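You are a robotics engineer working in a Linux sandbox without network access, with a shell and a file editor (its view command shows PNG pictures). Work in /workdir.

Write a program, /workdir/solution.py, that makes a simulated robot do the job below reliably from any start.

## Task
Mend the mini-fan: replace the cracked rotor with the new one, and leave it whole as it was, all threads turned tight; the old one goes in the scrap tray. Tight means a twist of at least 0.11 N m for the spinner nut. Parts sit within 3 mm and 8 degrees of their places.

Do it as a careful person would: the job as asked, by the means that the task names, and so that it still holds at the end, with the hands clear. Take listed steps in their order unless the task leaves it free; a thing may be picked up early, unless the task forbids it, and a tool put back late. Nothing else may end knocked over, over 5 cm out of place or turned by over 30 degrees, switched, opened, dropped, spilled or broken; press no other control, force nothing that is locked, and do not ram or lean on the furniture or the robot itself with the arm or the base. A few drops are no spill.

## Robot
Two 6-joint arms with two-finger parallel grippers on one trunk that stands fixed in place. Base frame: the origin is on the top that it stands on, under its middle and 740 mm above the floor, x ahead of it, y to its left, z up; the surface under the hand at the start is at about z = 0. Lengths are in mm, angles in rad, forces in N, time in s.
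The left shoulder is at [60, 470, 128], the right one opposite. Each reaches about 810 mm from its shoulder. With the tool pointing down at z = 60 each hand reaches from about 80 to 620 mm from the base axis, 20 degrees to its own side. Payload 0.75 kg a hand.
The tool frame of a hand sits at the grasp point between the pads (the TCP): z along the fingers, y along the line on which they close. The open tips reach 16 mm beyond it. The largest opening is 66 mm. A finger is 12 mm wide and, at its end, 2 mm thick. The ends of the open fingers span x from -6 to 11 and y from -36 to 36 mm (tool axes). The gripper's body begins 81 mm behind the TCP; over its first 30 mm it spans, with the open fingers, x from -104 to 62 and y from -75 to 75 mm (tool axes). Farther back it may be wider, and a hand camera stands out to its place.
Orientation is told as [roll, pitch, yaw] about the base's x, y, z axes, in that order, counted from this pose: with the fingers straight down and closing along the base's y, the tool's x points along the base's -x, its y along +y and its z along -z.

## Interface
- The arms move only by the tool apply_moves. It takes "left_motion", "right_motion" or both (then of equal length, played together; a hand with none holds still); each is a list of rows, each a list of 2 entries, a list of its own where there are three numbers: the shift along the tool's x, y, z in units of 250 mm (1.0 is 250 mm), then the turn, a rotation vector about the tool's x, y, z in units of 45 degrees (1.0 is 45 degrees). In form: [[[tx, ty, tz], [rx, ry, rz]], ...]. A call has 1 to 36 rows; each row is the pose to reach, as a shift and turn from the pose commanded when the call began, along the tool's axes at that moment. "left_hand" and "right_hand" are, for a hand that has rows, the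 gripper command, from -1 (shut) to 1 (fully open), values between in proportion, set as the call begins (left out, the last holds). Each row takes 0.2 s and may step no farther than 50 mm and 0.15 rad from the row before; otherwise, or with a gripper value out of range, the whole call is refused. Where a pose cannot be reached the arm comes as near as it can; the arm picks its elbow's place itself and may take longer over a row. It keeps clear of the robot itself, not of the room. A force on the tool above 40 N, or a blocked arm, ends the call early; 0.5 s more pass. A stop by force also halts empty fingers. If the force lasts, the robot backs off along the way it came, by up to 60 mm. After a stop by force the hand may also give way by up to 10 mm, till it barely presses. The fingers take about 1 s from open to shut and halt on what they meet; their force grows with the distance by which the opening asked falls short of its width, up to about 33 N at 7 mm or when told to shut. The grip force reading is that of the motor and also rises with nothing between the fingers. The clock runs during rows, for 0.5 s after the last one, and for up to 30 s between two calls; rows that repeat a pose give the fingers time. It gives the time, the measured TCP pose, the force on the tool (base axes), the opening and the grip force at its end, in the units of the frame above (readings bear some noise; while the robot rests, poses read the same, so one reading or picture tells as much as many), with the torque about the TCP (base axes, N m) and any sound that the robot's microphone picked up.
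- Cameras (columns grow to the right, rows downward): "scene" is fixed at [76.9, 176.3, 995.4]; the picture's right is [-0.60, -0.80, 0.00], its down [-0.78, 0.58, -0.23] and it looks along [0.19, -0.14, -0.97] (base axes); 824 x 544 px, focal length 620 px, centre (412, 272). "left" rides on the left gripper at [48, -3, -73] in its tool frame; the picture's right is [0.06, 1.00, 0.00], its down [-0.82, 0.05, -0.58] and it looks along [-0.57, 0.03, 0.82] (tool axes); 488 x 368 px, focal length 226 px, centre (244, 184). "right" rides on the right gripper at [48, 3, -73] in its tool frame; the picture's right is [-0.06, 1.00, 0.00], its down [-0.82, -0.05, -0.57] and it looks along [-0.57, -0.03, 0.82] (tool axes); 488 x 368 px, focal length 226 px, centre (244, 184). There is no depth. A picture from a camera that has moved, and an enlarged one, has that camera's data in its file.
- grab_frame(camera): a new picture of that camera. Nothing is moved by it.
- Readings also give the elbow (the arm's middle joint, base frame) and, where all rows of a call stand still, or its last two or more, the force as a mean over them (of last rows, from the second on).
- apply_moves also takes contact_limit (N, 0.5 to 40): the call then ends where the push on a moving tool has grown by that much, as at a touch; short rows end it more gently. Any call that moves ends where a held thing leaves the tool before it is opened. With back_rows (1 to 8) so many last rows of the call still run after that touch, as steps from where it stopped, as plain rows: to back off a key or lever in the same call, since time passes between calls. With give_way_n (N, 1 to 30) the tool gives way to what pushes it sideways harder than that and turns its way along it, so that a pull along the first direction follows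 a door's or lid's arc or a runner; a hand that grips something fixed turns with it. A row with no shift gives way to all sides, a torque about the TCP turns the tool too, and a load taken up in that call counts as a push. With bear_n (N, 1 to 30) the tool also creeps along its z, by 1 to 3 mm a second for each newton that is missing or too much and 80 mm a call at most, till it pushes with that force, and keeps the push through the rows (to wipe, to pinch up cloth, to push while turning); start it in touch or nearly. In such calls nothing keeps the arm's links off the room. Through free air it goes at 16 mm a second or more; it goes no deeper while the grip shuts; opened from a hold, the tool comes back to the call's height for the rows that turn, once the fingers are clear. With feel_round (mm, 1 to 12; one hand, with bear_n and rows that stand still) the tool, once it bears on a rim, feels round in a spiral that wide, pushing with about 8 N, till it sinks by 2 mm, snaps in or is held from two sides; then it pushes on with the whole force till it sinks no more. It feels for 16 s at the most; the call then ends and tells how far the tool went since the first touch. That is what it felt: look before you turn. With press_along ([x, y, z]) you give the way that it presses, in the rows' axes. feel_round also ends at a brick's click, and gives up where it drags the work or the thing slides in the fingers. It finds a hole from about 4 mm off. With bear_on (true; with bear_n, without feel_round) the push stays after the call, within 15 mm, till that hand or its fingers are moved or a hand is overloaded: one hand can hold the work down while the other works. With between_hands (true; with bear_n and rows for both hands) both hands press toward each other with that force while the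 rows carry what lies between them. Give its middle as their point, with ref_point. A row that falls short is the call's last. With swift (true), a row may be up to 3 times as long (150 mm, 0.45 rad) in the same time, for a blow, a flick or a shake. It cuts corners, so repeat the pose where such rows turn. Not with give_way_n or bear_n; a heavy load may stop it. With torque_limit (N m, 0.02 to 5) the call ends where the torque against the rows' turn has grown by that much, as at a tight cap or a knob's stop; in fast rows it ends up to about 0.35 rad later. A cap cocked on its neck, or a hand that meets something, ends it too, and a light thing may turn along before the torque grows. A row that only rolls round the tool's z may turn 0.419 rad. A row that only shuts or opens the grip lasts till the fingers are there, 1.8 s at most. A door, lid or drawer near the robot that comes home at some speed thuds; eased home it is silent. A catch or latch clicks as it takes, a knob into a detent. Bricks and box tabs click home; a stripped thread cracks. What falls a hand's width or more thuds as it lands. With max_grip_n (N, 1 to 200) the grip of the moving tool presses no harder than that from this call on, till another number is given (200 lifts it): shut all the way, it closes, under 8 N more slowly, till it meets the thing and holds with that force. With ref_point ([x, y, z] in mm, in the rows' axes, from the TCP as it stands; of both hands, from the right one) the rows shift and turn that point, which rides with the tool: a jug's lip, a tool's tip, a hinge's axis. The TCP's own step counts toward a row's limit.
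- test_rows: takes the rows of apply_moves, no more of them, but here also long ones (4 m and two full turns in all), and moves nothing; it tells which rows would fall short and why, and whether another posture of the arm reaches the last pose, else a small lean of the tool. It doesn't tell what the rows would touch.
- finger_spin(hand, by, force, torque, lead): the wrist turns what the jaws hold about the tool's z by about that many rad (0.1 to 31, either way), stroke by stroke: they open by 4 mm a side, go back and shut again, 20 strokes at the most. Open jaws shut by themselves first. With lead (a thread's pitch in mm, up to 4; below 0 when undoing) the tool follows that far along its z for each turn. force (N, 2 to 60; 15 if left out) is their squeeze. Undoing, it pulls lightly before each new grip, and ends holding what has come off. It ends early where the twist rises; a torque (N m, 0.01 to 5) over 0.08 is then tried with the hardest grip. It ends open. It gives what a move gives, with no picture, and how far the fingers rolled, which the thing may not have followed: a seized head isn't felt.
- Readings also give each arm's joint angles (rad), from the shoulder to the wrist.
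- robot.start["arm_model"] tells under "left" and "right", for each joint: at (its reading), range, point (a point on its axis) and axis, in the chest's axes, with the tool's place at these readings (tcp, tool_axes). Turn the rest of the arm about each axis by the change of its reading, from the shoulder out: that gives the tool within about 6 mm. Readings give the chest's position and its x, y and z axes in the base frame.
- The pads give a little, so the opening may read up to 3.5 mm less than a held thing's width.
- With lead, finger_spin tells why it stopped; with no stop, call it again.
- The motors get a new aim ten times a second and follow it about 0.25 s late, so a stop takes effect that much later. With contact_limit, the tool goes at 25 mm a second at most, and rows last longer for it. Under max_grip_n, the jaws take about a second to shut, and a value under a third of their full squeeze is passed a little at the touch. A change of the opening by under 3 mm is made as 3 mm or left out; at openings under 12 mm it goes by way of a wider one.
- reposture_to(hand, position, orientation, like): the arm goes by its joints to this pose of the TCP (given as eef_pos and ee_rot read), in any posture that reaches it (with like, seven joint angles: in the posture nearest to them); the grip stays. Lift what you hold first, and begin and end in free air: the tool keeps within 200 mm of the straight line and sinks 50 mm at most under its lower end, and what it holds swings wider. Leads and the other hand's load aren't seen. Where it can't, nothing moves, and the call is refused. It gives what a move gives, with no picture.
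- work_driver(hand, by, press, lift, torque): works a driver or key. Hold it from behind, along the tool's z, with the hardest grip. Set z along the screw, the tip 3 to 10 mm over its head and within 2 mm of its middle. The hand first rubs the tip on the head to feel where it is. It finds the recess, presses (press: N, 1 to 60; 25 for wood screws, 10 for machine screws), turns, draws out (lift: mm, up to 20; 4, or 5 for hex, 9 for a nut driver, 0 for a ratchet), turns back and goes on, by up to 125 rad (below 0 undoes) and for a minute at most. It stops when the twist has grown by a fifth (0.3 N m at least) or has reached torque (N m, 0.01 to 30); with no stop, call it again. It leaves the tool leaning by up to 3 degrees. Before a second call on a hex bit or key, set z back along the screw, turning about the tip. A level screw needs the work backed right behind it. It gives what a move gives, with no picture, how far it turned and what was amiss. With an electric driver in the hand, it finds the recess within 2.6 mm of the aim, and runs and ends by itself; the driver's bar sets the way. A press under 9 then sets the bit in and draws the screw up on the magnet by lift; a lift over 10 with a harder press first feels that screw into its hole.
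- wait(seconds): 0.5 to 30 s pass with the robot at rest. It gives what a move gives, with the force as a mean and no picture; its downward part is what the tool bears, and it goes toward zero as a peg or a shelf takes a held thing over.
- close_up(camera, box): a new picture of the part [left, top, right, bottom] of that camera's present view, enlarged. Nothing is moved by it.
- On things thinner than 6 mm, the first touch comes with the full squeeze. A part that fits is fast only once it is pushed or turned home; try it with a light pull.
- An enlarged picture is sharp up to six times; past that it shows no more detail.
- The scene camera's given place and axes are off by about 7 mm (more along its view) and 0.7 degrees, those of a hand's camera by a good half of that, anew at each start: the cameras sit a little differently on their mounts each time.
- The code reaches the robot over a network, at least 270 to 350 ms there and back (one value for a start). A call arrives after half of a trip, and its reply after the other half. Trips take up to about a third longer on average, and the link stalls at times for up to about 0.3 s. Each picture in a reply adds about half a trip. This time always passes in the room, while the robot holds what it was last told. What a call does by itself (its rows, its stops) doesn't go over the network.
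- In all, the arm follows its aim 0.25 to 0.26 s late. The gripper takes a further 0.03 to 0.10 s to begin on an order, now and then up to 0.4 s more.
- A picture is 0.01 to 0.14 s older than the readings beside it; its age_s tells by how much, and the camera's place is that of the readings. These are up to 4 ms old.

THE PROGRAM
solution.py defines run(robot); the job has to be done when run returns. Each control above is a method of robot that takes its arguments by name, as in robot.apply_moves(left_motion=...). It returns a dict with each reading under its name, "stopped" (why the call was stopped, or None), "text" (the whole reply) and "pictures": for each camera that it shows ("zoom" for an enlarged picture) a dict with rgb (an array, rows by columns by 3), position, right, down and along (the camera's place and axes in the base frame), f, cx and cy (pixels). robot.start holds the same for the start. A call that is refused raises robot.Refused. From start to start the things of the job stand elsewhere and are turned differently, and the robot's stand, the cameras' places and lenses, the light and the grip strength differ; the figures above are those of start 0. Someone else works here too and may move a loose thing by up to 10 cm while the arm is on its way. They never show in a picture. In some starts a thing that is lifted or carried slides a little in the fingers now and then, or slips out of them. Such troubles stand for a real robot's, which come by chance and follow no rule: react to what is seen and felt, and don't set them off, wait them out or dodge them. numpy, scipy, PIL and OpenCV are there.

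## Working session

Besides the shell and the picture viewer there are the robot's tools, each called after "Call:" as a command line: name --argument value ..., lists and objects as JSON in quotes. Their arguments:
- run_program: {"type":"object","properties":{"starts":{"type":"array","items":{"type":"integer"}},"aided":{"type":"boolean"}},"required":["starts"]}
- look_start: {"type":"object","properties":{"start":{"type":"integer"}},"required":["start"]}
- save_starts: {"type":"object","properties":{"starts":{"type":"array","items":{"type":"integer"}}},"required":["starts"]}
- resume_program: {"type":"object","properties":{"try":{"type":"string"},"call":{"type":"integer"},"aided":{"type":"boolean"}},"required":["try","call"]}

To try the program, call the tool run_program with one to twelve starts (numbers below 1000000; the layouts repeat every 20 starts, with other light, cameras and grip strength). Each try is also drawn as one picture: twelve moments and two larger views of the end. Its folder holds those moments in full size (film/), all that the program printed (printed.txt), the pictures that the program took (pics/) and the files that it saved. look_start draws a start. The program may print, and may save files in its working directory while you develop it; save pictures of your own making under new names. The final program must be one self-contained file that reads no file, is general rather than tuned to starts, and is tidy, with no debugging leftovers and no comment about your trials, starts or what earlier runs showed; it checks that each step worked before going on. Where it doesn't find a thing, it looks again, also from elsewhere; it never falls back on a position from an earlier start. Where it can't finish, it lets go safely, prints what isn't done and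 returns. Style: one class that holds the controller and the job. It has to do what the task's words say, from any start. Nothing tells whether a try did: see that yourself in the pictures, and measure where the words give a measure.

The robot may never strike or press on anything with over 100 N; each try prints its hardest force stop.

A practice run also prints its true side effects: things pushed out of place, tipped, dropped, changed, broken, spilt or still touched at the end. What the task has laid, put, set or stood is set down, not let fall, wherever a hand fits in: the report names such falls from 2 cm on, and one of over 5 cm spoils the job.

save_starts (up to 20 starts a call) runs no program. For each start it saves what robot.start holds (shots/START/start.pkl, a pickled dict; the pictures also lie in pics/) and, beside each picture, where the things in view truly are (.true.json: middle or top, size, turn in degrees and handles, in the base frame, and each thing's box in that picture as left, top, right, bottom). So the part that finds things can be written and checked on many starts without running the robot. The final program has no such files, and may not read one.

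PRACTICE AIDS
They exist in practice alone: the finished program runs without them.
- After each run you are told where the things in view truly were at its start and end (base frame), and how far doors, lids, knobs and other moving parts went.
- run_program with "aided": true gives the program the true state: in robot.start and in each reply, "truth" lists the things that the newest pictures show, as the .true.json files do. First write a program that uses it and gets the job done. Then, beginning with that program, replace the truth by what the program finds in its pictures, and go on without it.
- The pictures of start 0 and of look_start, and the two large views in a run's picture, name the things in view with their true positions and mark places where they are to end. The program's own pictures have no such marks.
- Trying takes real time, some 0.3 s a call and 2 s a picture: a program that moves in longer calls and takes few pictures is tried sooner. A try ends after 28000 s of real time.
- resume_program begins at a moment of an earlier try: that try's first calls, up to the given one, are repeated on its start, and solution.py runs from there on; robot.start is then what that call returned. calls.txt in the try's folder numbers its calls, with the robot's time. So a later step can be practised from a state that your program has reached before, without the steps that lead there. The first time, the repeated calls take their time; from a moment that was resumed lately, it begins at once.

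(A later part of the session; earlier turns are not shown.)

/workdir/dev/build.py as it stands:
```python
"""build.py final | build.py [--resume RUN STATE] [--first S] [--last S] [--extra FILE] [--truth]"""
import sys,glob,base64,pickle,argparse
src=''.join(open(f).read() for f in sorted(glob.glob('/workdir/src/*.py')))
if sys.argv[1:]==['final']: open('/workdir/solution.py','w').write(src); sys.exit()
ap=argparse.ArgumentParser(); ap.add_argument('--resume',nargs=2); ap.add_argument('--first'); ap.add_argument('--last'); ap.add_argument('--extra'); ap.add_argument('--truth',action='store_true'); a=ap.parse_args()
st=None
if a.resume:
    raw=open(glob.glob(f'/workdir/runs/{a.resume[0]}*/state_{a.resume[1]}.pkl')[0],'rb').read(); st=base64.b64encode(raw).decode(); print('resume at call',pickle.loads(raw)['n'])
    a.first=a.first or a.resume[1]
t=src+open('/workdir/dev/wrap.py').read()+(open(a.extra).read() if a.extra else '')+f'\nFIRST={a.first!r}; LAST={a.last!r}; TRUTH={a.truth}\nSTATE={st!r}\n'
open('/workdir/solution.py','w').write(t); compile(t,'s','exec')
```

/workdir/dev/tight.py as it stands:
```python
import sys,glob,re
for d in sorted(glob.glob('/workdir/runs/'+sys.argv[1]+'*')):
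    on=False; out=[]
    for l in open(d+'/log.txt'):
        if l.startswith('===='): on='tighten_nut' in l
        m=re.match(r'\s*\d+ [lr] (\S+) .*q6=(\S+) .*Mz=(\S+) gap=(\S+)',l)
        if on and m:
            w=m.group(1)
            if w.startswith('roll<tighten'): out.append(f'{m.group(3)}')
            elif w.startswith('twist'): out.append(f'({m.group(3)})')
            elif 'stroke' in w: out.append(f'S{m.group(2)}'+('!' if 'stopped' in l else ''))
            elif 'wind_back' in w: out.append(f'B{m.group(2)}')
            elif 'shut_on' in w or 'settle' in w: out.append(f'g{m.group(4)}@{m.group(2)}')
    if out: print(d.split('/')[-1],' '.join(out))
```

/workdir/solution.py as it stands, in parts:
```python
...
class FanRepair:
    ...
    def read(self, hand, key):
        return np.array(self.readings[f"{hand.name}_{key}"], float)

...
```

Call:
run_program --starts '[35,43,41,42,44,47,48,49,50,52,53,56]' --aided true

```text
start 35: the program ran to its end; ended at 653 s after 344 calls; force stops 0; side effects: none; picture: runs/037_start35/film.png
truly, at the start (base frame, mm): new rotor middle [323.0, 231.0, 20.0], turned 158.0 degrees; brass collar middle [355.0, 40.0, 92.0], turned -90.0 degrees; spinner nut middle [355.0, 40.0, 104.0], turned -90.0 degrees; fan guard middle [355.0, 40.0, 110.0], turned -90.0 degrees; cracked rotor middle [358.0, 40.0, 76.0], turned -90.0 degrees; scrap tray top [355.0, -225.0, 12.0], turned -90.0 degrees; mini-fan middle [355.0, 40.0, 57.0], turned -90.0 degrees; brown project board middle [355.0, 30.0, 11.0], turned -90.0 degrees; scrap tray middle [355.0, -225.0, 22.0], turned -90.0 degrees; leaflet middle [622.0, 32.0, 133.0], turned -90.0 degrees
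truly, at the end (base frame, mm): new rotor middle [351.0, 36.0, 76.0], turned 153.0 degrees; fan guard middle [353.0, 38.0, 110.0], turned -88.0 degrees; cracked rotor middle [352.0, -217.0, 24.0], turned -85.0 degrees; scrap tray top [355.0, -224.0, 12.0], turned -90.0 degrees; scrap tray middle [355.0, -224.0, 22.0], turned -90.0 degrees; mini-fan middle [353.0, 38.0, 57.0], turned -87.0 degrees; brown project board middle [355.0, 31.0, 11.0], turned -90.0 degrees; teal t-shirt middle [358.0, 623.0, 44.0], its own corners (two of the hem, then the upper outer ends) [[350.0, 717.0, 4.0], [377.0, 613.0, 2.0], [229.0, 704.0, 12.0], [417.0, 692.0, 1.0]], the middle of its top edge [326.0, 513.0, 4.0], 12% lying open
The fan is mended, and the cracked rotor lies in the scrap tray.

start 43: the program ran to its end; ended at 657 s after 344 calls; force stops 0; side effects: none; picture: runs/037_start43/film.png
truly, at the start (base frame, mm): new rotor middle [399.0, 274.0, 20.0], turned 93.0 degrees; brass collar middle [355.0, 40.0, 92.0], turned -90.0 degrees; spinner nut middle [355.0, 40.0, 104.0], turned -90.0 degrees; fan guard middle [355.0, 40.0, 110.0], turned -90.0 degrees; cracked rotor middle [358.0, 40.0, 76.0], turned -90.0 degrees; scrap tray top [355.0, -225.0, 12.0], turned -90.0 degrees; mini-fan middle [355.0, 40.0, 57.0], turned -90.0 degrees; scrap tray middle [355.0, -225.0, 22.0], turned -90.0 degrees; brown project board middle [355.0, 30.0, 11.0], turned -90.0 degrees; leaflet middle [615.0, 30.0, 133.0], turned -90.0 degrees
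truly, at the end (base frame, mm): new rotor middle [347.0, 40.0, 76.0], turned 93.0 degrees; spinner nut middle [350.0, 40.0, 104.0], turned 138.0 degrees; fan guard middle [350.0, 40.0, 110.0], turned -88.0 degrees; cracked rotor middle [355.0, -223.0, 24.0], turned -93.0 degrees; scrap tray top [356.0, -223.0, 12.0], turned -90.0 degrees; scrap tray middle [356.0, -223.0, 22.0], turned -90.0 degrees; mini-fan middle [350.0, 40.0, 57.0], turned -86.0 degrees; brown project board middle [356.0, 32.0, 11.0], turned -90.0 degrees; teal t-shirt middle [357.0, 623.0, 44.0], its own corners (two of the hem, then the upper outer ends) [[349.0, 717.0, 4.0], [376.0, 613.0, 2.0], [229.0, 704.0, 12.0], [417.0, 692.0, 1.0]], the middle of its top edge [326.0, 513.0, 4.0], 12% lying open
The fan is mended, and the cracked rotor lies in the scrap tray.

start 41: the program ran to its end; ended at 684 s after 366 calls; force stops 0; side effects: none; picture: runs/037_start41/film.png
truly, at the start (base frame, mm): new rotor middle [382.0, 305.0, 20.0], turned 161.0 degrees; brass collar middle [355.0, 40.0, 92.0], turned -90.0 degrees; spinner nut middle [355.0, 40.0, 104.0], turned -90.0 degrees; fan guard middle [355.0, 40.0, 110.0], turned -90.0 degrees; cracked rotor middle [358.0, 40.0, 76.0], turned -90.0 degrees; scrap tray top [355.0, -225.0, 12.0], turned -90.0 degrees; scrap tray middle [355.0, -225.0, 22.0], turned -90.0 degrees; mini-fan middle [355.0, 40.0, 57.0], turned -90.0 degrees; brown project board middle [355.0, 30.0, 11.0], turned -90.0 degrees; leaflet middle [615.0, 30.0, 133.0], turned -90.0 degrees; teal t-shirt middle [357.0, 623.0, 44.0], its own corners (two of the hem, then the upper outer ends) [[349.0, 717.0, 4.0], [376.0, 613.0, 2.0],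 [229.0, 704.0, 12.0], [417.0, 692.0, 1.0]], the middle of its top edge [326.0, 513.0, 4.0], 12% lying open
truly, at the end (base frame, mm): new rotor middle [354.0, 32.0, 76.0], turned 161.0 degrees; fan guard middle [355.0, 35.0, 110.0], turned -84.0 degrees; cracked rotor middle [351.0, -215.0, 24.0], turned -77.0 degrees; scrap tray top [356.0, -224.0, 12.0], turned -90.0 degrees; scrap tray middle [356.0, -224.0, 22.0], turned -90.0 degrees; mini-fan middle [355.0, 35.0, 57.0], turned -86.0 degrees; brown project board middle [355.0, 31.0, 11.0], turned -90.0 degrees; teal t-shirt middle [357.0, 623.0, 44.0], its own corners (two of the hem, then the upper outer ends) [[349.0, 717.0, 4.0], [376.0, 613.0, 2.0], [229.0, 704.0, 12.0], [417.0, 692.0, 1.0]], the middle of its top edge [326.0, 513.0, 4.0], 12% lying open
The fan is mended, and the cracked rotor lies in the scrap tray.

start 42: the program ran to its end; ended at 622 s after 331 calls; force stops 0; side effects: none; picture: runs/037_start42/film.png
truly, at the start (base frame, mm): new rotor middle [309.0, 248.0, 20.0], turned 34.0 degrees; brass collar middle [355.0, 40.0, 92.0], turned -90.0 degrees; spinner nut middle [355.0, 40.0, 104.0], turned -90.0 degrees; fan guard middle [355.0, 40.0, 110.0], turned -90.0 degrees; cracked rotor middle [358.0, 40.0, 76.0], turned -90.0 degrees; scrap tray top [355.0, -225.0, 12.0], turned -90.0 degrees; scrap tray middle [355.0, -225.0, 22.0], turned -90.0 degrees; mini-fan middle [355.0, 40.0, 57.0], turned -90.0 degrees; brown project board middle [355.0, 30.0, 11.0], turned -90.0 degrees; leaflet middle [619.0, 17.0, 133.0], turned -90.0 degrees
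truly, at the end (base frame, mm): new rotor middle [352.0, 48.0, 76.0], turned 35.0 degrees; fan guard middle [353.0, 45.0, 110.0], turned -90.0 degrees; cracked rotor middle [358.0, -229.0, 24.0], turned -103.0 degrees; scrap tray top [356.0, -223.0, 12.0], turned -90.0 degrees; scrap tray middle [356.0, -223.0, 22.0], turned -90.0 degrees; mini-fan middle [353.0, 45.0, 57.0], turned -92.0 degrees; brown project board middle [356.0, 32.0, 11.0], turned -90.0 degrees; teal t-shirt middle [357.0, 623.0, 44.0], its own corners (two of the hem, then the upper outer ends) [[349.0, 717.0, 4.0], [376.0, 613.0, 2.0], [229.0, 704.0, 12.0], [417.0, 692.0, 1.0]], the middle of its top edge [326.0, 513.0, 4.0], 12% lying open
The fan is mended, and the cracked rotor lies in the scrap tray.

start 44: the program ran to its end; ended at 670 s after 360 calls; force stops 0; side effects: none; picture: runs/037_start44/film.png
truly, at the start (base frame, mm): new rotor middle [400.0, 211.0, 20.0], turned -84.0 degrees; brass collar middle [355.0, -10.0, 92.0], turned -90.0 degrees; spinner nut middle [355.0, -10.0, 104.0], turned -90.0 degrees; fan guard middle [355.0, -10.0, 110.0], turned -90.0 degrees; cracked rotor middle [358.0, -10.0, 76.0], turned -90.0 degrees; scrap tray top [355.0, -275.0, 12.0], turned -90.0 degrees; mini-fan middle [355.0, -10.0, 57.0], turned -90.0 degrees; scrap tray middle [355.0, -275.0, 22.0], turned -90.0 degrees; brown project board middle [355.0, -20.0, 11.0], turned -90.0 degrees; leaflet middle [615.0, -20.0, 133.0], turned -90.0 degrees
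truly, at the end (base frame, mm): new rotor middle [359.0, -4.0, 76.0], turned -83.0 degrees; brass collar middle [356.0, -5.0, 92.0], turned -110.0 degrees; spinner nut middle [356.0, -5.0, 104.0], turned -124.0 degrees; fan guard middle [356.0, -5.0, 110.0], turned -90.0 degrees; cracked rotor middle [359.0, -276.0, 24.0], turned -93.0 degrees; scrap tray top [355.0, -276.0, 12.0], turned -90.0 degrees; scrap tray middle [355.0, -276.0, 22.0], turned -90.0 degrees; teal t-shirt middle [358.0, 573.0, 44.0], its own corners (two of the hem, then the upper outer ends) [[350.0, 667.0, 4.0], [377.0, 563.0, 2.0], [229.0, 654.0, 12.0], [417.0, 642.0, 1.0]], the middle of its top edge [326.0, 463.0, 4.0], 12% lying open; mini-fan middle [356.0, -5.0, 57.0], turned -94.0 degrees; brown project board middle [355.0, -21.0, 11.0], turned -90.0 degrees
!!!!  the nut left the fingers @ remove_nut:1143 park:962 set_down:956 touch_down:943 travel:574 reach:542 move:523 send:495
!!!!  the collar left the fingers @ fit_collar:1211 slide_on:1196 enter_shaft:1093 line_up:1071 travel:571 reach:542 move:523 send:495
The fan is mended, and the cracked rotor lies in the scrap tray.

start 47: the program ran to its end; ended at 638 s after 347 calls; force stops 0; side effects: none; picture: runs/037_start47/film.png
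truly, at the start (base frame, mm): new rotor middle [320.0, 323.0, 20.0], turned 103.0 degrees; brass collar middle [355.0, 140.0, 92.0], turned -90.0 degrees; spinner nut middle [355.0, 140.0, 104.0], turned -90.0 degrees; fan guard middle [355.0, 140.0, 110.0], turned -90.0 degrees; cracked rotor middle [358.0, 140.0, 76.0], turned -90.0 degrees; scrap tray top [355.0, -125.0, 12.0], turned -90.0 degrees; scrap tray middle [355.0, -125.0, 22.0], turned -90.0 degrees; mini-fan middle [355.0, 140.0, 57.0], turned -90.0 degrees; brown project board middle [355.0, 130.0, 11.0], turned -90.0 degrees; leaflet middle [615.0, 130.0, 133.0], turned -90.0 degrees
truly, at the end (base frame, mm): new rotor middle [350.0, 137.0, 76.0], turned 104.0 degrees; fan guard middle [353.0, 137.0, 110.0], turned -91.0 degrees; cracked rotor middle [351.0, -124.0, 24.0], turned -94.0 degrees; scrap tray top [356.0, -123.0, 12.0], turned -90.0 degrees; mini-fan middle [353.0, 137.0, 57.0], turned -89.0 degrees; brown project board middle [356.0, 131.0, 11.0], turned -90.0 degrees; scrap tray middle [356.0, -123.0, 22.0], turned -90.0 degrees
!!!!  the guard left the fingers @ remove_guard:1118 park:962 set_down:956 touch_down:943 travel:574 reach:542 move:523 send:495
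The fan is mended, and the cracked rotor lies in the scrap tray.

start 48: the program ran to its end; ended at 647 s after 341 calls; force stops 0; side effects: none; picture: runs/037_start48/film.png
truly, at the start (base frame, mm): new rotor middle [358.0, 265.0, 20.0], turned -53.0 degrees; brass collar middle [355.0, 40.0, 92.0], turned -90.0 degrees; spinner nut middle [355.0, 40.0, 104.0], turned -90.0 degrees; fan guard middle [355.0, 40.0, 110.0], turned -90.0 degrees; cracked rotor middle [358.0, 40.0, 76.0], turned -90.0 degrees; scrap tray top [355.0, -225.0, 12.0], turned -90.0 degrees; mini-fan middle [355.0, 40.0, 57.0], turned -90.0 degrees; scrap tray middle [355.0, -225.0, 22.0], turned -90.0 degrees; brown project board middle [355.0, 30.0, 11.0], turned -90.0 degrees; leaflet middle [615.0, 30.0, 133.0], turned -90.0 degrees
truly, at the end (base frame, mm): new rotor middle [354.0, 42.0, 76.0], turned -51.0 degrees; fan guard middle [351.0, 41.0, 110.0], turned -90.0 degrees; cracked rotor middle [353.0, -227.0, 24.0], turned -89.0 degrees; scrap tray top [356.0, -224.0, 12.0], turned -90.0 degrees; scrap tray middle [356.0, -224.0, 22.0], turned -90.0 degrees; mini-fan middle [351.0, 41.0, 57.0], turned -89.0 degrees; brown project board middle [356.0, 31.0, 11.0], turned -90.0 degrees; teal t-shirt middle [358.0, 623.0, 44.0], its own corners (two of the hem, then the upper outer ends) [[350.0, 717.0, 4.0], [377.0, 613.0, 2.0], [229.0, 704.0, 12.0], [417.0, 692.0, 1.0]], the middle of its top edge [326.0, 513.0, 4.0], 12% lying open
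The fan is mended, and the cracked rotor lies in the scrap tray.

start 49: the program ran to its end; ended at 658 s after 357 calls; force stops 0; side effects: none; picture: runs/037_start49/film.png
truly, at the start (base frame, mm): new rotor middle [333.0, 249.0, 20.0], turned -46.0 degrees; brass collar middle [305.0, -10.0, 92.0], turned -90.0 degrees; spinner nut middle [305.0, -10.0, 104.0], turned -90.0 degrees; fan guard middle [305.0, -10.0, 110.0], turned -90.0 degrees; cracked rotor middle [308.0, -10.0, 76.0], turned -90.0 degrees; scrap tray top [305.0, -275.0, 12.0], turned -90.0 degrees; mini-fan middle [305.0, -10.0, 57.0], turned -90.0 degrees; brown project board middle [305.0, -20.0, 11.0], turned -90.0 degrees; scrap tray middle [305.0, -275.0, 22.0], turned -90.0 degrees; leaflet middle [567.0, -37.0, 133.0], turned -89.0 degrees
truly, at the end (base frame, mm): new rotor middle [305.0, -5.0, 76.0], turned -45.0 degrees; brass collar middle [302.0, -7.0, 92.0], turned -91.0 degrees; spinner nut middle [302.0, -7.0, 104.0], turned 99.0 degrees; fan guard middle [302.0, -7.0, 110.0], turned -91.0 degrees; cracked rotor middle [307.0, -278.0, 24.0], turned -90.0 degrees; scrap tray top [306.0, -277.0, 12.0], turned -90.0 degrees; scrap tray middle [306.0, -277.0, 22.0], turned -90.0 degrees; teal t-shirt middle [307.0, 573.0, 44.0], its own corners (two of the hem, then the upper outer ends) [[299.0, 667.0, 4.0], [326.0, 563.0, 2.0], [179.0, 654.0, 12.0], [367.0, 642.0, 1.0]], the middle of its top edge [276.0, 463.0, 4.0], 12% lying open; mini-fan middle [302.0, -7.0, 57.0], turned -92.0 degrees; brown project board middle [306.0, -22.0, 11.0], turned -90.0 degrees
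The fan is mended, and the cracked rotor lies in the scrap tray.

start 50: the program ran to its end; ended at 642 s after 347 calls; force stops 0; side effects: none; picture: runs/037_start50/film.png
truly, at the start (base frame, mm): new rotor middle [308.0, 263.0, 20.0], turned 147.0 degrees; brass collar middle [355.0, 40.0, 92.0], turned -90.0 degrees; spinner nut middle [355.0, 40.0, 104.0], turned -90.0 degrees; fan guard middle [355.0, 40.0, 110.0], turned -90.0 degrees; cracked rotor middle [358.0, 40.0, 76.0], turned -90.0 degrees; scrap tray top [355.0, -225.0, 12.0], turned -90.0 degrees; mini-fan middle [355.0, 40.0, 57.0], turned -90.0 degrees; brown project board middle [355.0, 30.0, 11.0], turned -90.0 degrees; scrap tray middle [355.0, -225.0, 22.0], turned -90.0 degrees; leaflet middle [616.0, 29.0, 133.0], turned -89.0 degrees
truly, at the end (base frame, mm): new rotor middle [352.0, 37.0, 76.0], turned 146.0 degrees; fan guard middle [354.0, 40.0, 110.0], turned -90.0 degrees; cracked rotor middle [363.0, -225.0, 24.0], turned -87.0 degrees; scrap tray top [356.0, -223.0, 12.0], turned -90.0 degrees; scrap tray middle [356.0, -223.0, 22.0], turned -90.0 degrees; mini-fan middle [354.0, 40.0, 57.0], turned -90.0 degrees; brown project board middle [356.0, 32.0, 11.0], turned -90.0 degrees; teal t-shirt middle [358.0, 623.0, 44.0], its own corners (two of the hem, then the upper outer ends) [[350.0, 717.0, 4.0], [377.0, 613.0, 2.0], [229.0, 704.0, 12.0], [417.0, 692.0, 1.0]], the middle of its top edge [326.0, 513.0, 4.0], 12% lying open
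!!!!  the collar left the fingers @ fit_collar:1211 slide_on:1195 take:901 reach:542 move:523 send:495
The fan is mended, and the cracked rotor lies in the scrap tray.

start 52: the program ran to its end; ended at 640 s after 332 calls; force stops 0; side effects: none; picture: runs/037_start52/film.png
truly, at the start (base frame, mm): new rotor middle [378.0, 257.0, 20.0], turned -104.0 degrees; brass collar middle [355.0, 40.0, 92.0], turned -90.0 degrees; spinner nut middle [355.0, 40.0, 104.0], turned -90.0 degrees; fan guard middle [355.0, 40.0, 110.0], turned -90.0 degrees; cracked rotor middle [358.0, 40.0, 76.0], turned -90.0 degrees; scrap tray top [355.0, -225.0, 12.0], turned -90.0 degrees; scrap tray middle [355.0, -225.0, 22.0], turned -90.0 degrees; mini-fan middle [355.0, 40.0, 57.0], turned -90.0 degrees; brown project board middle [355.0, 30.0, 11.0], turned -90.0 degrees; leaflet middle [620.0, 29.0, 133.0], turned -89.0 degrees
truly, at the end (base frame, mm): new rotor middle [362.0, 41.0, 76.0], turned -104.0 degrees; spinner nut middle [358.0, 41.0, 104.0], turned 48.0 degrees; fan guard middle [358.0, 41.0, 110.0], turned -89.0 degrees; cracked rotor middle [358.0, -218.0, 24.0], turned -91.0 degrees; scrap tray top [356.0, -224.0, 12.0], turned -90.0 degrees; scrap tray middle [356.0, -224.0, 22.0], turned -90.0 degrees; mini-fan middle [358.0, 41.0, 57.0], turned -91.0 degrees; brown project board middle [356.0, 31.0, 11.0], turned -90.0 degrees; teal t-shirt middle [358.0, 623.0, 44.0], its own corners (two of the hem, then the upper outer ends) [[350.0, 717.0, 4.0], [377.0, 613.0, 2.0], [229.0, 704.0, 12.0], [417.0, 692.0, 1.0]], the middle of its top edge [326.0, 513.0, 4.0], 12% lying open
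The fan is mended, and the cracked rotor lies in the scrap tray.

start 53: the program ran to its end; ended at 623 s after 331 calls; force stops 0; side effects: none; picture: runs/037_start53/film.png
truly, at the start (base frame, mm): new rotor middle [360.0, 269.0, 20.0], turned 120.0 degrees; brass collar middle [355.0, 40.0, 92.0], turned -90.0 degrees; spinner nut middle [355.0, 40.0, 104.0], turned -90.0 degrees; fan guard middle [355.0, 40.0, 110.0], turned -90.0 degrees; cracked rotor middle [358.0, 40.0, 76.0], turned -90.0 degrees; scrap tray top [355.0, -225.0, 12.0], turned -90.0 degrees; mini-fan middle [355.0, 40.0, 57.0], turned -90.0 degrees; brown project board middle [355.0, 30.0, 11.0], turned -90.0 degrees; scrap tray middle [355.0, -225.0, 22.0], turned -90.0 degrees; leaflet middle [618.0, 47.0, 133.0], turned -89.0 degrees
truly, at the end (base frame, mm): new rotor middle [351.0, 36.0, 76.0], turned 120.0 degrees; fan guard middle [354.0, 38.0, 110.0], turned -87.0 degrees; cracked rotor middle [345.0, -214.0, 24.0], turned -84.0 degrees; scrap tray top [355.0, -224.0, 12.0], turned -90.0 degrees; scrap tray middle [355.0, -224.0, 22.0], turned -90.0 degrees; mini-fan middle [354.0, 38.0, 57.0], turned -84.0 degrees; brown project board middle [355.0, 31.0, 11.0], turned -90.0 degrees; teal t-shirt middle [358.0, 623.0, 44.0], its own corners (two of the hem, then the upper outer ends) [[350.0, 717.0, 4.0], [377.0, 613.0, 2.0], [229.0, 704.0, 12.0], [417.0, 692.0, 1.0]], the middle of its top edge [326.0, 513.0, 4.0], 12% lying open
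The fan is mended, and the cracked rotor lies in the scrap tray.

start 56: the program ran to its end; ended at 706 s after 371 calls; force stops 0; side effects: none; picture: runs/037_start56/film.png
truly, at the start (base frame, mm): new rotor middle [363.0, 233.0, 20.0], turned 60.0 degrees; brass collar middle [355.0, -60.0, 92.0], turned -90.0 degrees; spinner nut middle [355.0, -60.0, 104.0], turned -90.0 degrees; fan guard middle [355.0, -60.0, 110.0], turned -90.0 degrees; cracked rotor middle [358.0, -60.0, 76.0], turned -90.0 degrees; scrap tray top [355.0, -325.0, 12.0], turned -90.0 degrees; mini-fan middle [355.0, -60.0, 57.0], turned -90.0 degrees; brown project board middle [355.0, -70.0, 11.0], turned -90.0 degrees; scrap tray middle [355.0, -325.0, 22.0], turned -90.0 degrees; leaflet middle [622.0, -75.0, 133.0], turned -90.0 degrees
truly, at the end (base frame, mm): new rotor middle [350.0, -55.0, 76.0], turned 63.0 degrees; brass collar middle [353.0, -57.0, 92.0], turned -93.0 degrees; spinner nut middle [353.0, -57.0, 104.0], turned 86.0 degrees; fan guard middle [353.0, -57.0, 110.0], turned -90.0 degrees; cracked rotor middle [359.0, -327.0, 24.0], turned -93.0 degrees; scrap tray top [356.0, -327.0, 12.0], turned -90.0 degrees; scrap tray middle [356.0, -327.0, 22.0], turned -90.0 degrees; mini-fan middle [353.0, -57.0, 57.0], turned -94.0 degrees; teal t-shirt middle [357.0, 523.0, 44.0], its own corners (two of the hem, then the upper outer ends) [[349.0, 617.0, 4.0], [376.0, 513.0, 2.0], [229.0, 604.0, 12.0], [417.0, 592.0, 1.0]], the middle of its top edge [326.0, 413.0, 4.0], 12% lying open; brown project board middle [356.0, -72.0, 11.0], turned -90.0 degrees
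The fan is mended, and the cracked rotor lies in the scrap tray.
```

```bash
cd /workdir
cat dev/events.py; python3 dev/events.py 037 | cut -c1-220; python3 dev/tight.py 037 | cut -c1-200
```

```text
import pickle,glob,sys,numpy as np
for d in sorted(glob.glob('/workdir/runs/'+sys.argv[1]+'*')):
    try: D=pickle.load(open(d+'/dbg.pkl','rb'))
    except OSError: continue
    last={}; out=[]
    for n,c,k,r in D['log']:
        if 'left the tool' in (r.get('stopped') or ''): 
            h='left' if 'left_motion' in k else 'right'; out.append(f"SLIP@{n}{np.round(r[h+'_eef_pos'])}"); last['slip']=n
        t=r.get('truth'); t=t['things'] if isinstance(t,dict) else t
        if c=='apply_moves':
            for h in('left','right'):
                if r[h+'_grasp_force']>15 and 22<r[h+'_finger_gap']<41: last['grip']=n
        for x in t or []:
            if 'centre' not in x or x['name'].split()[-1] not in('rotor','nut','collar','guard','tray','mini-fan','leaflet','board'): continue
            p=np.array(x['centre']); nm=x['name']
            if nm in last and c!='apply_moves':
                q,m=last[nm]
                if np.linalg.norm(p-q)>12 and abs(p[2]-q[2])<10 and p[2]<30 or (m<last.get('slip',-1) and np.linalg.norm(p-q)>5): out.append(f"{nm}@{m}-{n}{q}->{p}t{x['tilt']}")
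            if c!='apply_moves': last[nm]=(p,n)
    if out: print(d.split('/')[-1],*out)
037_start35 new rotor@148-156[323. 232.  20.]->[363. 312.  20.]t0
037_start42 fan guard@192-195[119. 239.  21.]->[ 79. 169.  21.]t0
037_start44 SLIP@134[ 231. -136.   63.] spinner nut@130-140[356.  -8. 117.]->[ 235. -137.   16.]t0 SLIP@221[233. -76. 136.]
037_start47 SLIP@50[118. 275.  77.] fan guard@42-56[355. 140. 110.]->[109. 275.  21.]t0 new rotor@165-167[320. 324.  20.]->[367. 400.  20.]t0
037_start49 spinner nut@238-240[ 185. -139.   16.]->[ 234. -143.   16.]t0
037_start50 SLIP@187[233. 110.  73.]
037_start56 spinner nut@219-232[ 234. -189.   16.]->[ 311. -164.   16.]t0
037_start35 B2.96 S0.50 B2.95 S2.86! B2.99 g27.9@2.99 0.18 0.19 0.28 (0.13) 0.26 0.21 0.33 (0.25) 0.44 (0.39) g27.5@2.73
037_start41 B2.97 S0.48! B2.97 g28.7@2.98 0.18 0.22 0.22 0.24 0.2 0.35 (0.23) 0.29 (0.19) 0.27 0.09 0.1 0.1 0.21 0.31 (0.27) 0.4 (0.3) g27.5@2.44
037_start42 B2.96 S0.93! B2.97 g28.1@2.98 0.1 0.2 0.18 0.22 0.23 0.2 0.22 0.37 (0.3) g27.5@2.69
037_start43 B2.96 S0.53 B2.96 S2.23! B2.99 g28.1@3.00 0.07 0.13 0.18 0.19 0.24 0.21 0.34 (0.29) g27.4@2.74
037_start44 B0.51 S2.96 B0.52 S2.05! B0.49 g28.1@0.49 0.18 0.26 0.22 0.22 0.21 0.4 (0.32) g28.1@0.70
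037_start47 B2.97 S0.39 B2.96 S1.91! B2.98 g28.3@2.99 0.23 0.19 0.21 0.21 0.19 0.5 (0.52) g28.7@2.79
037_start48 B2.96 S0.51 B2.96 S2.81! B2.98 g28.1@2.99 0.17 0.2 0.24 0.23 0.24 0.26 0.42 (0.35) g27.7@2.73
037_start49 B0.57 S2.95 B0.59 S0.69! B0.55 g27.8@0.55 0.19 0.18 0.2 0.22 0.33 (0.32) g27.8@0.73
037_start50 B2.96 S0.52! B2.99 g27.7@2.99 0.2 0.2 0.21 0.26 0.21 0.56 (0.45) g27.7@2.79
037_start52 B2.97 S0.65! B2.97 g28.8@2.99 0.21 0.23 0.23 0.46 (0.36) g28.8@2.85
037_start53 B2.96 S0.51! B2.98 g28.8@2.99 0.2 0.23 0.21 0.2 0.33 (0.24) 0.38 (0.32) g28.8@2.77
037_start56 B0.46 S2.96 B0.47 S1.24! B0.45 g28.3@0.44 0.12 0.23 0.21 0.21 0.18 0.19 0.38 (0.25) 0.44 (0.35) g27.7@0.74
```

```bash
cd /workdir && python3 dev/build.py final && wc -l solution.py && awk 'length>120{print FILENAME": "FNR": "length}' solution.py; python3 -c "import ast;ast.parse(open('solution.py').read())"; sed -n 1,330p solution.py
```

```text
1352 solution.py
"""Mends the mini-fan: guard, nut, collar and cracked rotor off; new rotor, collar, nut and guard on.

One hand steadies the fan by a pivot knob while the other works on the shaft. Every part is found
with the hand's own camera by fitting its circular edges, so the tool is aimed by what is seen and
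not by the motors' readings alone. Lengths are in mm, angles in rad, forces in N.
"""
from types import SimpleNamespace as Bag

import cv2
import numpy as np
from scipy.spatial.transform import Rotation

UP = np.array([0.0, 0.0, 1.0])
DOWN = np.diag([-1.0, 1.0, -1.0])  # tool axes with the fingers straight down
SIDE = {"left": 1, "right": -1}


# ---------------------------------------------------------------- geometry

def unit(v):
    return v / np.maximum(np.linalg.norm(v, axis=-1, keepdims=True), 1e-12)


def length(v):
    return float(np.linalg.norm(v))


def turn(vector):
    return Rotation.from_rotvec(vector).as_matrix()


def turn_vector(matrix):
    return Rotation.from_matrix(matrix).as_rotvec()


def swing(a, b):
    """The shortest rotation that takes direction a to direction b."""
    axis = np.cross(a, b)
    return turn(unit(axis) * np.arctan2(length(axis), a @ b))


def at_height(point, z):
    return np.array([point[0], point[1], z], float)


# ---------------------------------------------------------------- the parts' outlines

TINTED, ANY, WIRE = range(3)  # an edge with a known change of colour, any edge, a thin bright line
NEAR, FAR = 1, -1  # a ring may show only on the side that faces the camera, or only on the other
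LIGHTER, DARKER = (0.33, 0.33, 0.33), (-0.33, -0.33, -0.33)
ORANGE, GOLD, BLUE = (0.7, -0.35, -0.35), (0.25, 0.45, -0.7), (-0.6, 0.0, 0.6)


def curve(points, normals, tangents, edge, side=0):
    """`edge` is ANY, WIRE, or the colour that the inside has more of than the outside."""
    n, tinted = len(points), isinstance(edge, tuple)
    return {"point": points, "normal": normals, "tangent": tangents, "side": np.full(n, side),
            "kind": np.full(n, TINTED if tinted else edge), "tint": np.tile(edge if tinted else LIGHTER, (n, 1))}


def ring(radius, z, edge, side=0):
    angles = np.linspace(0, 2 * np.pi, int(np.clip(5 * radius, 30, 150)), endpoint=False)
    normals = np.c_[np.cos(angles), np.sin(angles), 0 * angles]
    return curve(radius * normals + z * UP, normals, np.cross(UP, normals), edge, side)


def line(a, b, outward, edge):
    points = np.linspace(a, b, 20)
    return curve(points, np.tile(outward, (20, 1)), np.tile(unit(points[1] - points[0]), (20, 1)), edge)


def outline(*curves):
    return {key: np.concatenate([c[key] for c in curves]) for key in curves[0]}


def finger_outline(gap):
    """The end, upper and lower edge of each finger as the hand's camera sees them, in tool axes."""
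    edges = [((5.5, -0.1, 16), (-1, -0.1, 16), (0, -1, 0)),
             ((8.84, 3.36, 12.9), (12.47, 11.1, -5.1), (1, 0, 0)),
             ((-3.36, 0.37, 10.9), (-12.97, 3.07, -15.1), (0, -1, 0))]
    out = np.array([0, gap / 2, 0])
    return outline(*[line((a + out) * m, (b + out) * m, np.multiply(n, m), DARKER)
                     for m in ((1, 1, 1), (1, -1, 1)) for a, b, n in edges])


def finger_blocks(gap):
    """Convex blocks that cover the fingers and their carriers, in tool axes."""
    finger = [(8.5, -0.2, 16), (8.5, 2.2, 16), (-1.8, -0.2, 16), (19.5, 25, -37), (-29.5, 7.5, -60), (-10, 40, -60)]
    carrier = [(20, 22, -36), (20, 70, -36), (-25, 10, -55), (-25, 70, -55), (20, 70, -55)]
    return [(np.array(block) + [0, gap / 2, 0]) * (1, side, 1) for block in (finger, carrier) for side in (1, -1)]


def hand_shape(gap):
    """Points on the fingers, the camera and the gripper's body, in tool axes."""
    half = gap / 2
    sections = [(16, -3, 9, half, half + 3), (-10, -13, 14, half, half + 14), (-37, -22, 20, half, half + 26),
                (-60, -31, 65, 0, half + 40), (-81, -104, 62, 0, 75)]
    return np.array([(x, side * y, z) for z, x_low, x_high, y_low, y_high in sections for side in (1, -1)
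                     for x in np.linspace(x_low, x_high, 7) for y in np.linspace(y_low, y_high, 4)])


def spokes(radius, z):
    """Radial wires, as seen by a coarse search."""
    wires = ring(radius, z, WIRE)
    return dict(wires, normal=wires["tangent"], tangent=wires["normal"])


# Each outline has its origin in the middle of the thing's top and its z axis upward (the pivot's, outward).
RIM = outline(ring(77, 0, LIGHTER), ring(72.1, 0, DARKER))
PIVOT = outline(ring(9.1, 0, ANY), ring(11, -1.9, ANY))
GUARD = outline(ring(18, 0, ANY), ring(20, -2, ANY, FAR), ring(40.1, -14.5, WIRE), ring(58.2, -21.6, WIRE),
                ring(77, -32.7, BLUE))
GUARD_COARSE = outline(ring(20, -2, ANY), spokes(27, -12), spokes(33, -13), ring(40.1, -14.5, WIRE), spokes(49, -18),
                       ring(58.2, -21.6, WIRE), ring(67, -30, ANY), ring(77, -32.7, ANY))
NUT = outline(ring(14.5, 0, ORANGE, FAR), ring(14.5, 0, ANY, NEAR), ring(15, -13.5, ORANGE, NEAR))
COLLAR = outline(ring(13, 0, GOLD), ring(13, -8, GOLD, NEAR), ring(3.33, 0, ANY))
HUB = outline(ring(17.5, 0, ANY), ring(19, -1.55, ANY), ring(3.3, 0, ANY))

# Colours as (hue in degrees, its tolerance, least saturation, most saturation).
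COLOURS = {"orange": (23, 10, 0.66, 1), "gold": (45, 9, 0.52, 1), "tan": (48, 12, 0.14, 0.44),
           "blue": (217, 20, 0.3, 1), "red": (1, 9, 0.42, 1)}

RIM_RADIUS, RIM_HEIGHT = 77.0, 93.4  # the rim's outer edge, and its top over the table
SHAFT_TIP = 12.6  # over the rim
THREAD, PITCH = 5.8, 1.0  # how far over its seat the nut comes free, and its travel in a turn
TIGHT = 0.27  # N m at the wrist: the 0.11 that is asked for, the wrist's own friction and a margin
PIVOT_OUT, PIVOT_DROP = 91.5, 24.4  # the pivot knob's face from the fan's axis, and under the rim
BOARD_TOP, BOARD_HALF = 8.0, np.array([145.0, 360.0])
TRAY_FLOOR, TRAY_RIM, TRAY_HALF = 12.0, 36.0, 90.0
LEAFLET_FOOT, LEAFLET_SLOPE, LEAFLET_HALF = 160.0, 0.72, 240.0  # it stands behind the fan and leans back
ROUND, SQUARE = 2, np.inf  # the norms that measure a footprint
LOOKOUTS = ((315, 140), (200, 170), (340, 30), (90, 220), (370, 320))  # for the left hand; mirrored for the right
TRIES = 4


def make_part(name, model, colour, radius, height, width, bite, seat):
    """`width` is gripped, `bite` deep from the top; `seat` is the top's height over the rim when fitted."""
    return Bag(name=name, model=model, colour=colour, radius=radius, height=height, width=width, bite=bite, seat=seat,
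               coarse=GUARD_COARSE if model is GUARD else model, pos=None, axis=UP, over=0.0, place="loose",
               approach=DOWN)


# ---------------------------------------------------------------- vision

def white_point(picture):
    """The camera's colour cast, from the brightest of the nearly grey things that it shows."""
    pixels = cv2.GaussianBlur(np.asarray(picture["rgb"], np.float32), (0, 0), 1.5).reshape(-1, 3)
    pixels = pixels[(pixels.max(1) < 248) & (pixels.min(1) > 0.8 * pixels.max(1))]
    if len(pixels) < 100:
        return np.ones(3, np.float32)
    white = np.median(pixels[pixels[:, 1] >= 0.7 * np.percentile(pixels[:, 1], 99)], 0)
    return white / white[1]


def make_view(picture, white, position, axes):
    """A picture with its camera; `free` marks the pixels that the fingers don't hide."""
    rgb = cv2.GaussianBlur(np.asarray(picture["rgb"], np.float32) / white, (0, 0), 0.9)
    return Bag(rgb=rgb, position=position, axes=axes, f=picture["f"], free=np.ones(rgb.shape[:2], np.uint8),
               centre=np.array([picture["cx"], picture["cy"]]) - 0.5)


def camera_axes(picture):
    return Rotation.from_matrix([picture["right"], picture["down"], picture["along"]]).as_matrix()


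def project(view, points):
    q = (points - view.position) @ view.axes.T
    return view.centre + view.f * q[..., :2] / np.maximum(q[..., 2:], 1.0)


def sample(image, pixels):
    pixels = pixels.astype(np.float32)
    return cv2.remap(image, pixels[..., 0], pixels[..., 1], cv2.INTER_LINEAR, borderValue=0)


def hide(view, points):
    hull = cv2.convexHull(np.round(project(view, points)).astype(np.int32))
    cv2.fillConvexPoly(view.free, hull, 0)
    cv2.polylines(view.free, [hull], True, 0, 3)


def find_edges(view, model, pos, axes, reach):
    """Looks across each visible point of the model for the edges nearby.

    Gives their offsets in pixels, their weights, and how the offset changes with the pose.
    """
    points = pos + model["point"] @ axes.T
    normals = model["normal"] @ axes.T
    facing = np.sum(normals * unit(view.position - points), 1) * model["side"]
    pixels = project(view, points)
    keep = ((model["side"] == 0) | (facing > 0.05)) & (sample(view.free, pixels[None])[0] > 0)
    if keep.sum() < 6:
        return None
    points, normals, pixels = points[keep], normals[keep], pixels[keep]
    along = unit(project(view, points + 0.1 * model["tangent"][keep] @ axes.T) - pixels)
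    across = np.c_[along[:, 1], -along[:, 0]]
    across *= np.sign(np.sum(across * (project(view, points + 0.1 * normals) - pixels), 1))[:, None]
    scale = np.median(view.f / np.maximum((points - view.position) @ view.axes[2], 1.0))
    wire = max(1, round(0.9 * scale + 0.5))
    half = int(np.clip(reach * scale, 3, 80)) + 2
    grid = pixels[:, None] + np.arange(-half, half + 1.0)[:, None] * across[:, None]
    profile = sum(sample(view.rgb, grid + k * along[:, None]) for k in (-1.5, 0, 1.5)) / 3
    profile /= profile.mean((1, 2), keepdims=True) + 15
    step = (np.roll(profile, 1, 1) - np.roll(profile, -1, 1)) / 2
    grey = profile.mean(2)
    ridge = 0.2 * (2 * grey - np.roll(grey, wire, 1) - np.roll(grey, -wire, 1))
    ridge[:, :wire] = ridge[:, -wire:] = 0
    kind = model["kind"][keep, None]
    response = np.where(kind == TINTED, np.einsum("nmc,nc->nm", step, model["tint"][keep]),
                        np.where(kind == WIRE, ridge, np.sqrt((step ** 2).mean(2))))
    free = sample(view.free, grid) > 0
    free &= np.roll(free, 2, 1) & np.roll(free, -2, 1)
    free[:, 0] = free[:, -1] = False
    response = np.where(free, np.maximum(response, 0), 0)

    a, b, c = response[:, :-2], response[:, 1:-1], response[:, 2:]
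    strength = np.where((b > a) & (b >= c) & (b > 0.012) & (a > 0) & (c > 0), b, 0)
    offset = np.arange(1 - half, half) + 0.5 * (a - c) / np.minimum(a - 2 * b + c, -1e-9)
    best = np.argsort(-strength, 1)[:, :4]
    strength, offset = np.take_along_axis(strength, best, 1), np.take_along_axis(offset, best, 1)
    weight = strength / (strength + 0.03) * np.sqrt(strength / (strength[:, :1] + 1e-9))
    moves = [np.broadcast_to(e, points.shape) for e in np.eye(3)] + [np.cross(e, points - pos) for e in np.eye(3)]
    slope = np.stack([np.sum(across * (project(view, points + 1e-3 * m) - pixels), 1) for m in moves], 1) / 1e-3
    return Bag(offset=np.where(strength > 0, offset, 1e3), weight=weight, slope=slope,
               pixels=pixels, across=across, index=np.flatnonzero(keep))


def fit(views, model, pos, axes, spread, lean):
    """Fits the model's place and the lean of its z axis to the edges in the views.

    `spread` and `lean` say how far off the given pose may be. The score is the share of the
    visible outline that lies on an edge.
    """
    rng = np.random.default_rng(0)
    first_pos, first_axis = np.array(pos, float), axes[:, 2]
    pos = first_pos.copy()
    reach = 2 * spread + lean * np.abs(model["point"]).max()
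    for round_ in range(7):
        edges = [e for e in (find_edges(v, model, pos, axes, reach) for v in views) if e]
        if sum((e.weight[:, 0] > 0).sum() for e in edges) < 12:
            return Bag(pos=first_pos, axis=first_axis, score=0.0, count=0)
        basis = np.zeros((6, 5))
        basis[:3, :3], basis[3:, 3:] = np.eye(3) * spread, axes[:, :2] * lean
        offset, weight = np.vstack([e.offset for e in edges]), np.vstack([e.weight for e in edges])
        slope = np.vstack([e.slope for e in edges]) @ basis
        gone = np.r_[(pos - first_pos) / spread, np.cross(first_axis, axes[:, 2]) @ axes[:, :2] / lean]
        x, tolerance = np.zeros(5), 3.0 if round_ < 2 else 1.8
        if round_ < 2:
            picks = rng.choice(weight.size, (1200, 5), p=weight.ravel() / weight.sum(dtype=float))
            rows = slope[picks // 4].transpose(0, 2, 1)
            trials = np.linalg.solve(rows @ rows.transpose(0, 2, 1) + np.eye(5),
                                     rows @ offset.ravel()[picks][..., None] - gone[:, None])[..., 0]
            trials[0] = 0
            some = slice(None, None, 1 + len(slope) // 300)
            miss = ((trials @ slope[some].T)[..., None] - offset[some]).astype(np.float32)
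            votes = (weight[some] * np.maximum(0, 1 - (miss / tolerance) ** 2)).max(2).sum(1)
            x = trials[np.argmax(votes * (1 - 0.01 * ((trials + gone) ** 2).sum(1)))]
        for _ in range(6):
            miss = offset - (slope @ x)[:, None]
            trust = weight * np.maximum(0, 1 - (miss / tolerance) ** 2) ** 2
            chosen = np.arange(len(trust)), np.argmax(trust, 1)
            trust, miss = trust[chosen], miss[chosen]
            x = np.linalg.solve(slope.T @ (slope * trust[:, None]) + 2 * np.eye(5),
                                slope.T @ (trust * offset[chosen]) - 2 * gone)
        pos, axes = pos + (basis @ x)[:3], turn((basis @ x)[3:]) @ axes
        reach = max(0.35 * reach, 0.8)
    good = (trust > 0) & (np.abs(miss) < 1.1)
    return Bag(pos=pos, axis=axes[:, 2], score=good.mean(), count=good.sum())


def flatten(view, centre, axes, radius, grain):
    """The view redrawn on the plane through `centre`, at `grain` mm a pixel, and where it is valid."""
    n = int(np.ceil(radius / grain))
    steps = np.arange(-n, n + 1) * grain
    points = centre + steps[None, :, None] * axes[:, 0] + steps[:, None, None] * axes[:, 1]
    pixels = project(view, points)
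    coarse = grain * view.f / length(centre - view.position)
    rgb = cv2.GaussianBlur(view.rgb, (0, 0), 0.4 * coarse) if coarse > 1.5 else view.rgb
    valid = (sample(view.free, pixels) > 0) & ((points - view.position) @ view.axes[2] > 10)
    return sample(rgb, pixels), cv2.erode(valid.astype(np.uint8), np.ones((3, 3), np.uint8)).astype(np.float32)


def best_places(score, centre, axes, grain, radius, apart):
    """The highest separate peaks of a map made by flatten, as (score, place)."""
    n = len(score) // 2
    rows, columns = np.mgrid[-n:n + 1, -n:n + 1] * grain
    score = np.where(np.hypot(rows, columns) <= radius, score, -1.0)
    places = []
    for _ in range(4):
        k = np.unravel_index(np.argmax(score), score.shape)
        if score[k] <= 0:
            break
        places.append((float(score[k]), centre + columns[k] * axes[:, 0] + rows[k] * axes[:, 1]))
        score[np.hypot(rows - rows[k], columns - columns[k]) < apart] = -1.0
    return places


def search_outline(view, model, centre, axes, radius):
    """Places near `centre` where the picture's edges run as the model's do."""
    size = np.abs(model["point"][:, :2]).max()
    grain = 0.35 + size / 90
    n = int(np.ceil(size / grain)) + 1
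    shown = (model["side"] * (model["normal"] @ axes.T @ (view.position - centre)) >= 0)
    heights = np.round(model["point"][:, 2] / (3 * grain)).astype(int)
    total = 0
    for height in np.unique(heights[shown]):
        chosen = shown & (heights == height)
        points, normals = model["point"][chosen], model["normal"][chosen]
        rgb, valid = flatten(view, centre + points[:, 2].mean() * axes[:, 2], axes, radius + size, grain)
        rgb = np.log(rgb + 20)
        doubled = (cv2.Sobel(rgb, -1, 1, 0) + 1j * cv2.Sobel(rgb, -1, 0, 1)) ** 2
        parts = [cv2.GaussianBlur(p.sum(2) * valid, (0, 0), 1.2) for p in (doubled.real, doubled.imag, abs(doubled))]
        kernel = np.zeros((2 * n + 1, 2 * n + 1), np.complex64)
        cells = np.round(points[:, :2] / grain).astype(int) + n
        np.add.at(kernel, (cells[:, 1], cells[:, 0]), (normals[:, 0] + 1j * normals[:, 1]) ** 2)
        for field, weights in ((parts[0], kernel.real), (parts[1], kernel.imag)):
            total = total + cv2.filter2D(field / (parts[2] + 0.1), -1, weights.copy(), borderType=cv2.BORDER_CONSTANT)
    return best_places(total / shown.sum(), centre, axes, grain, radius, 0.3 * size)


def has_colour(rgb, colour, slack=1.0):
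    hue, tolerance, least, most = COLOURS[colour] * np.array([1, slack, 1 / slack, slack])
    hsv = cv2.cvtColor(rgb / 255, cv2.COLOR_RGB2HSV)
    return ((np.abs((hsv[..., 0] - hue + 180) % 360 - 180) < tolerance) & (hsv[..., 1] > least)
            & (hsv[..., 1] <= most) & (hsv[..., 2] > 0.15))


def search_colour(view, colour, size, centre, radius):
    """Places near `centre` with a level patch of that colour and radius, and none of it around."""
    grain = 1 + size / 40
```

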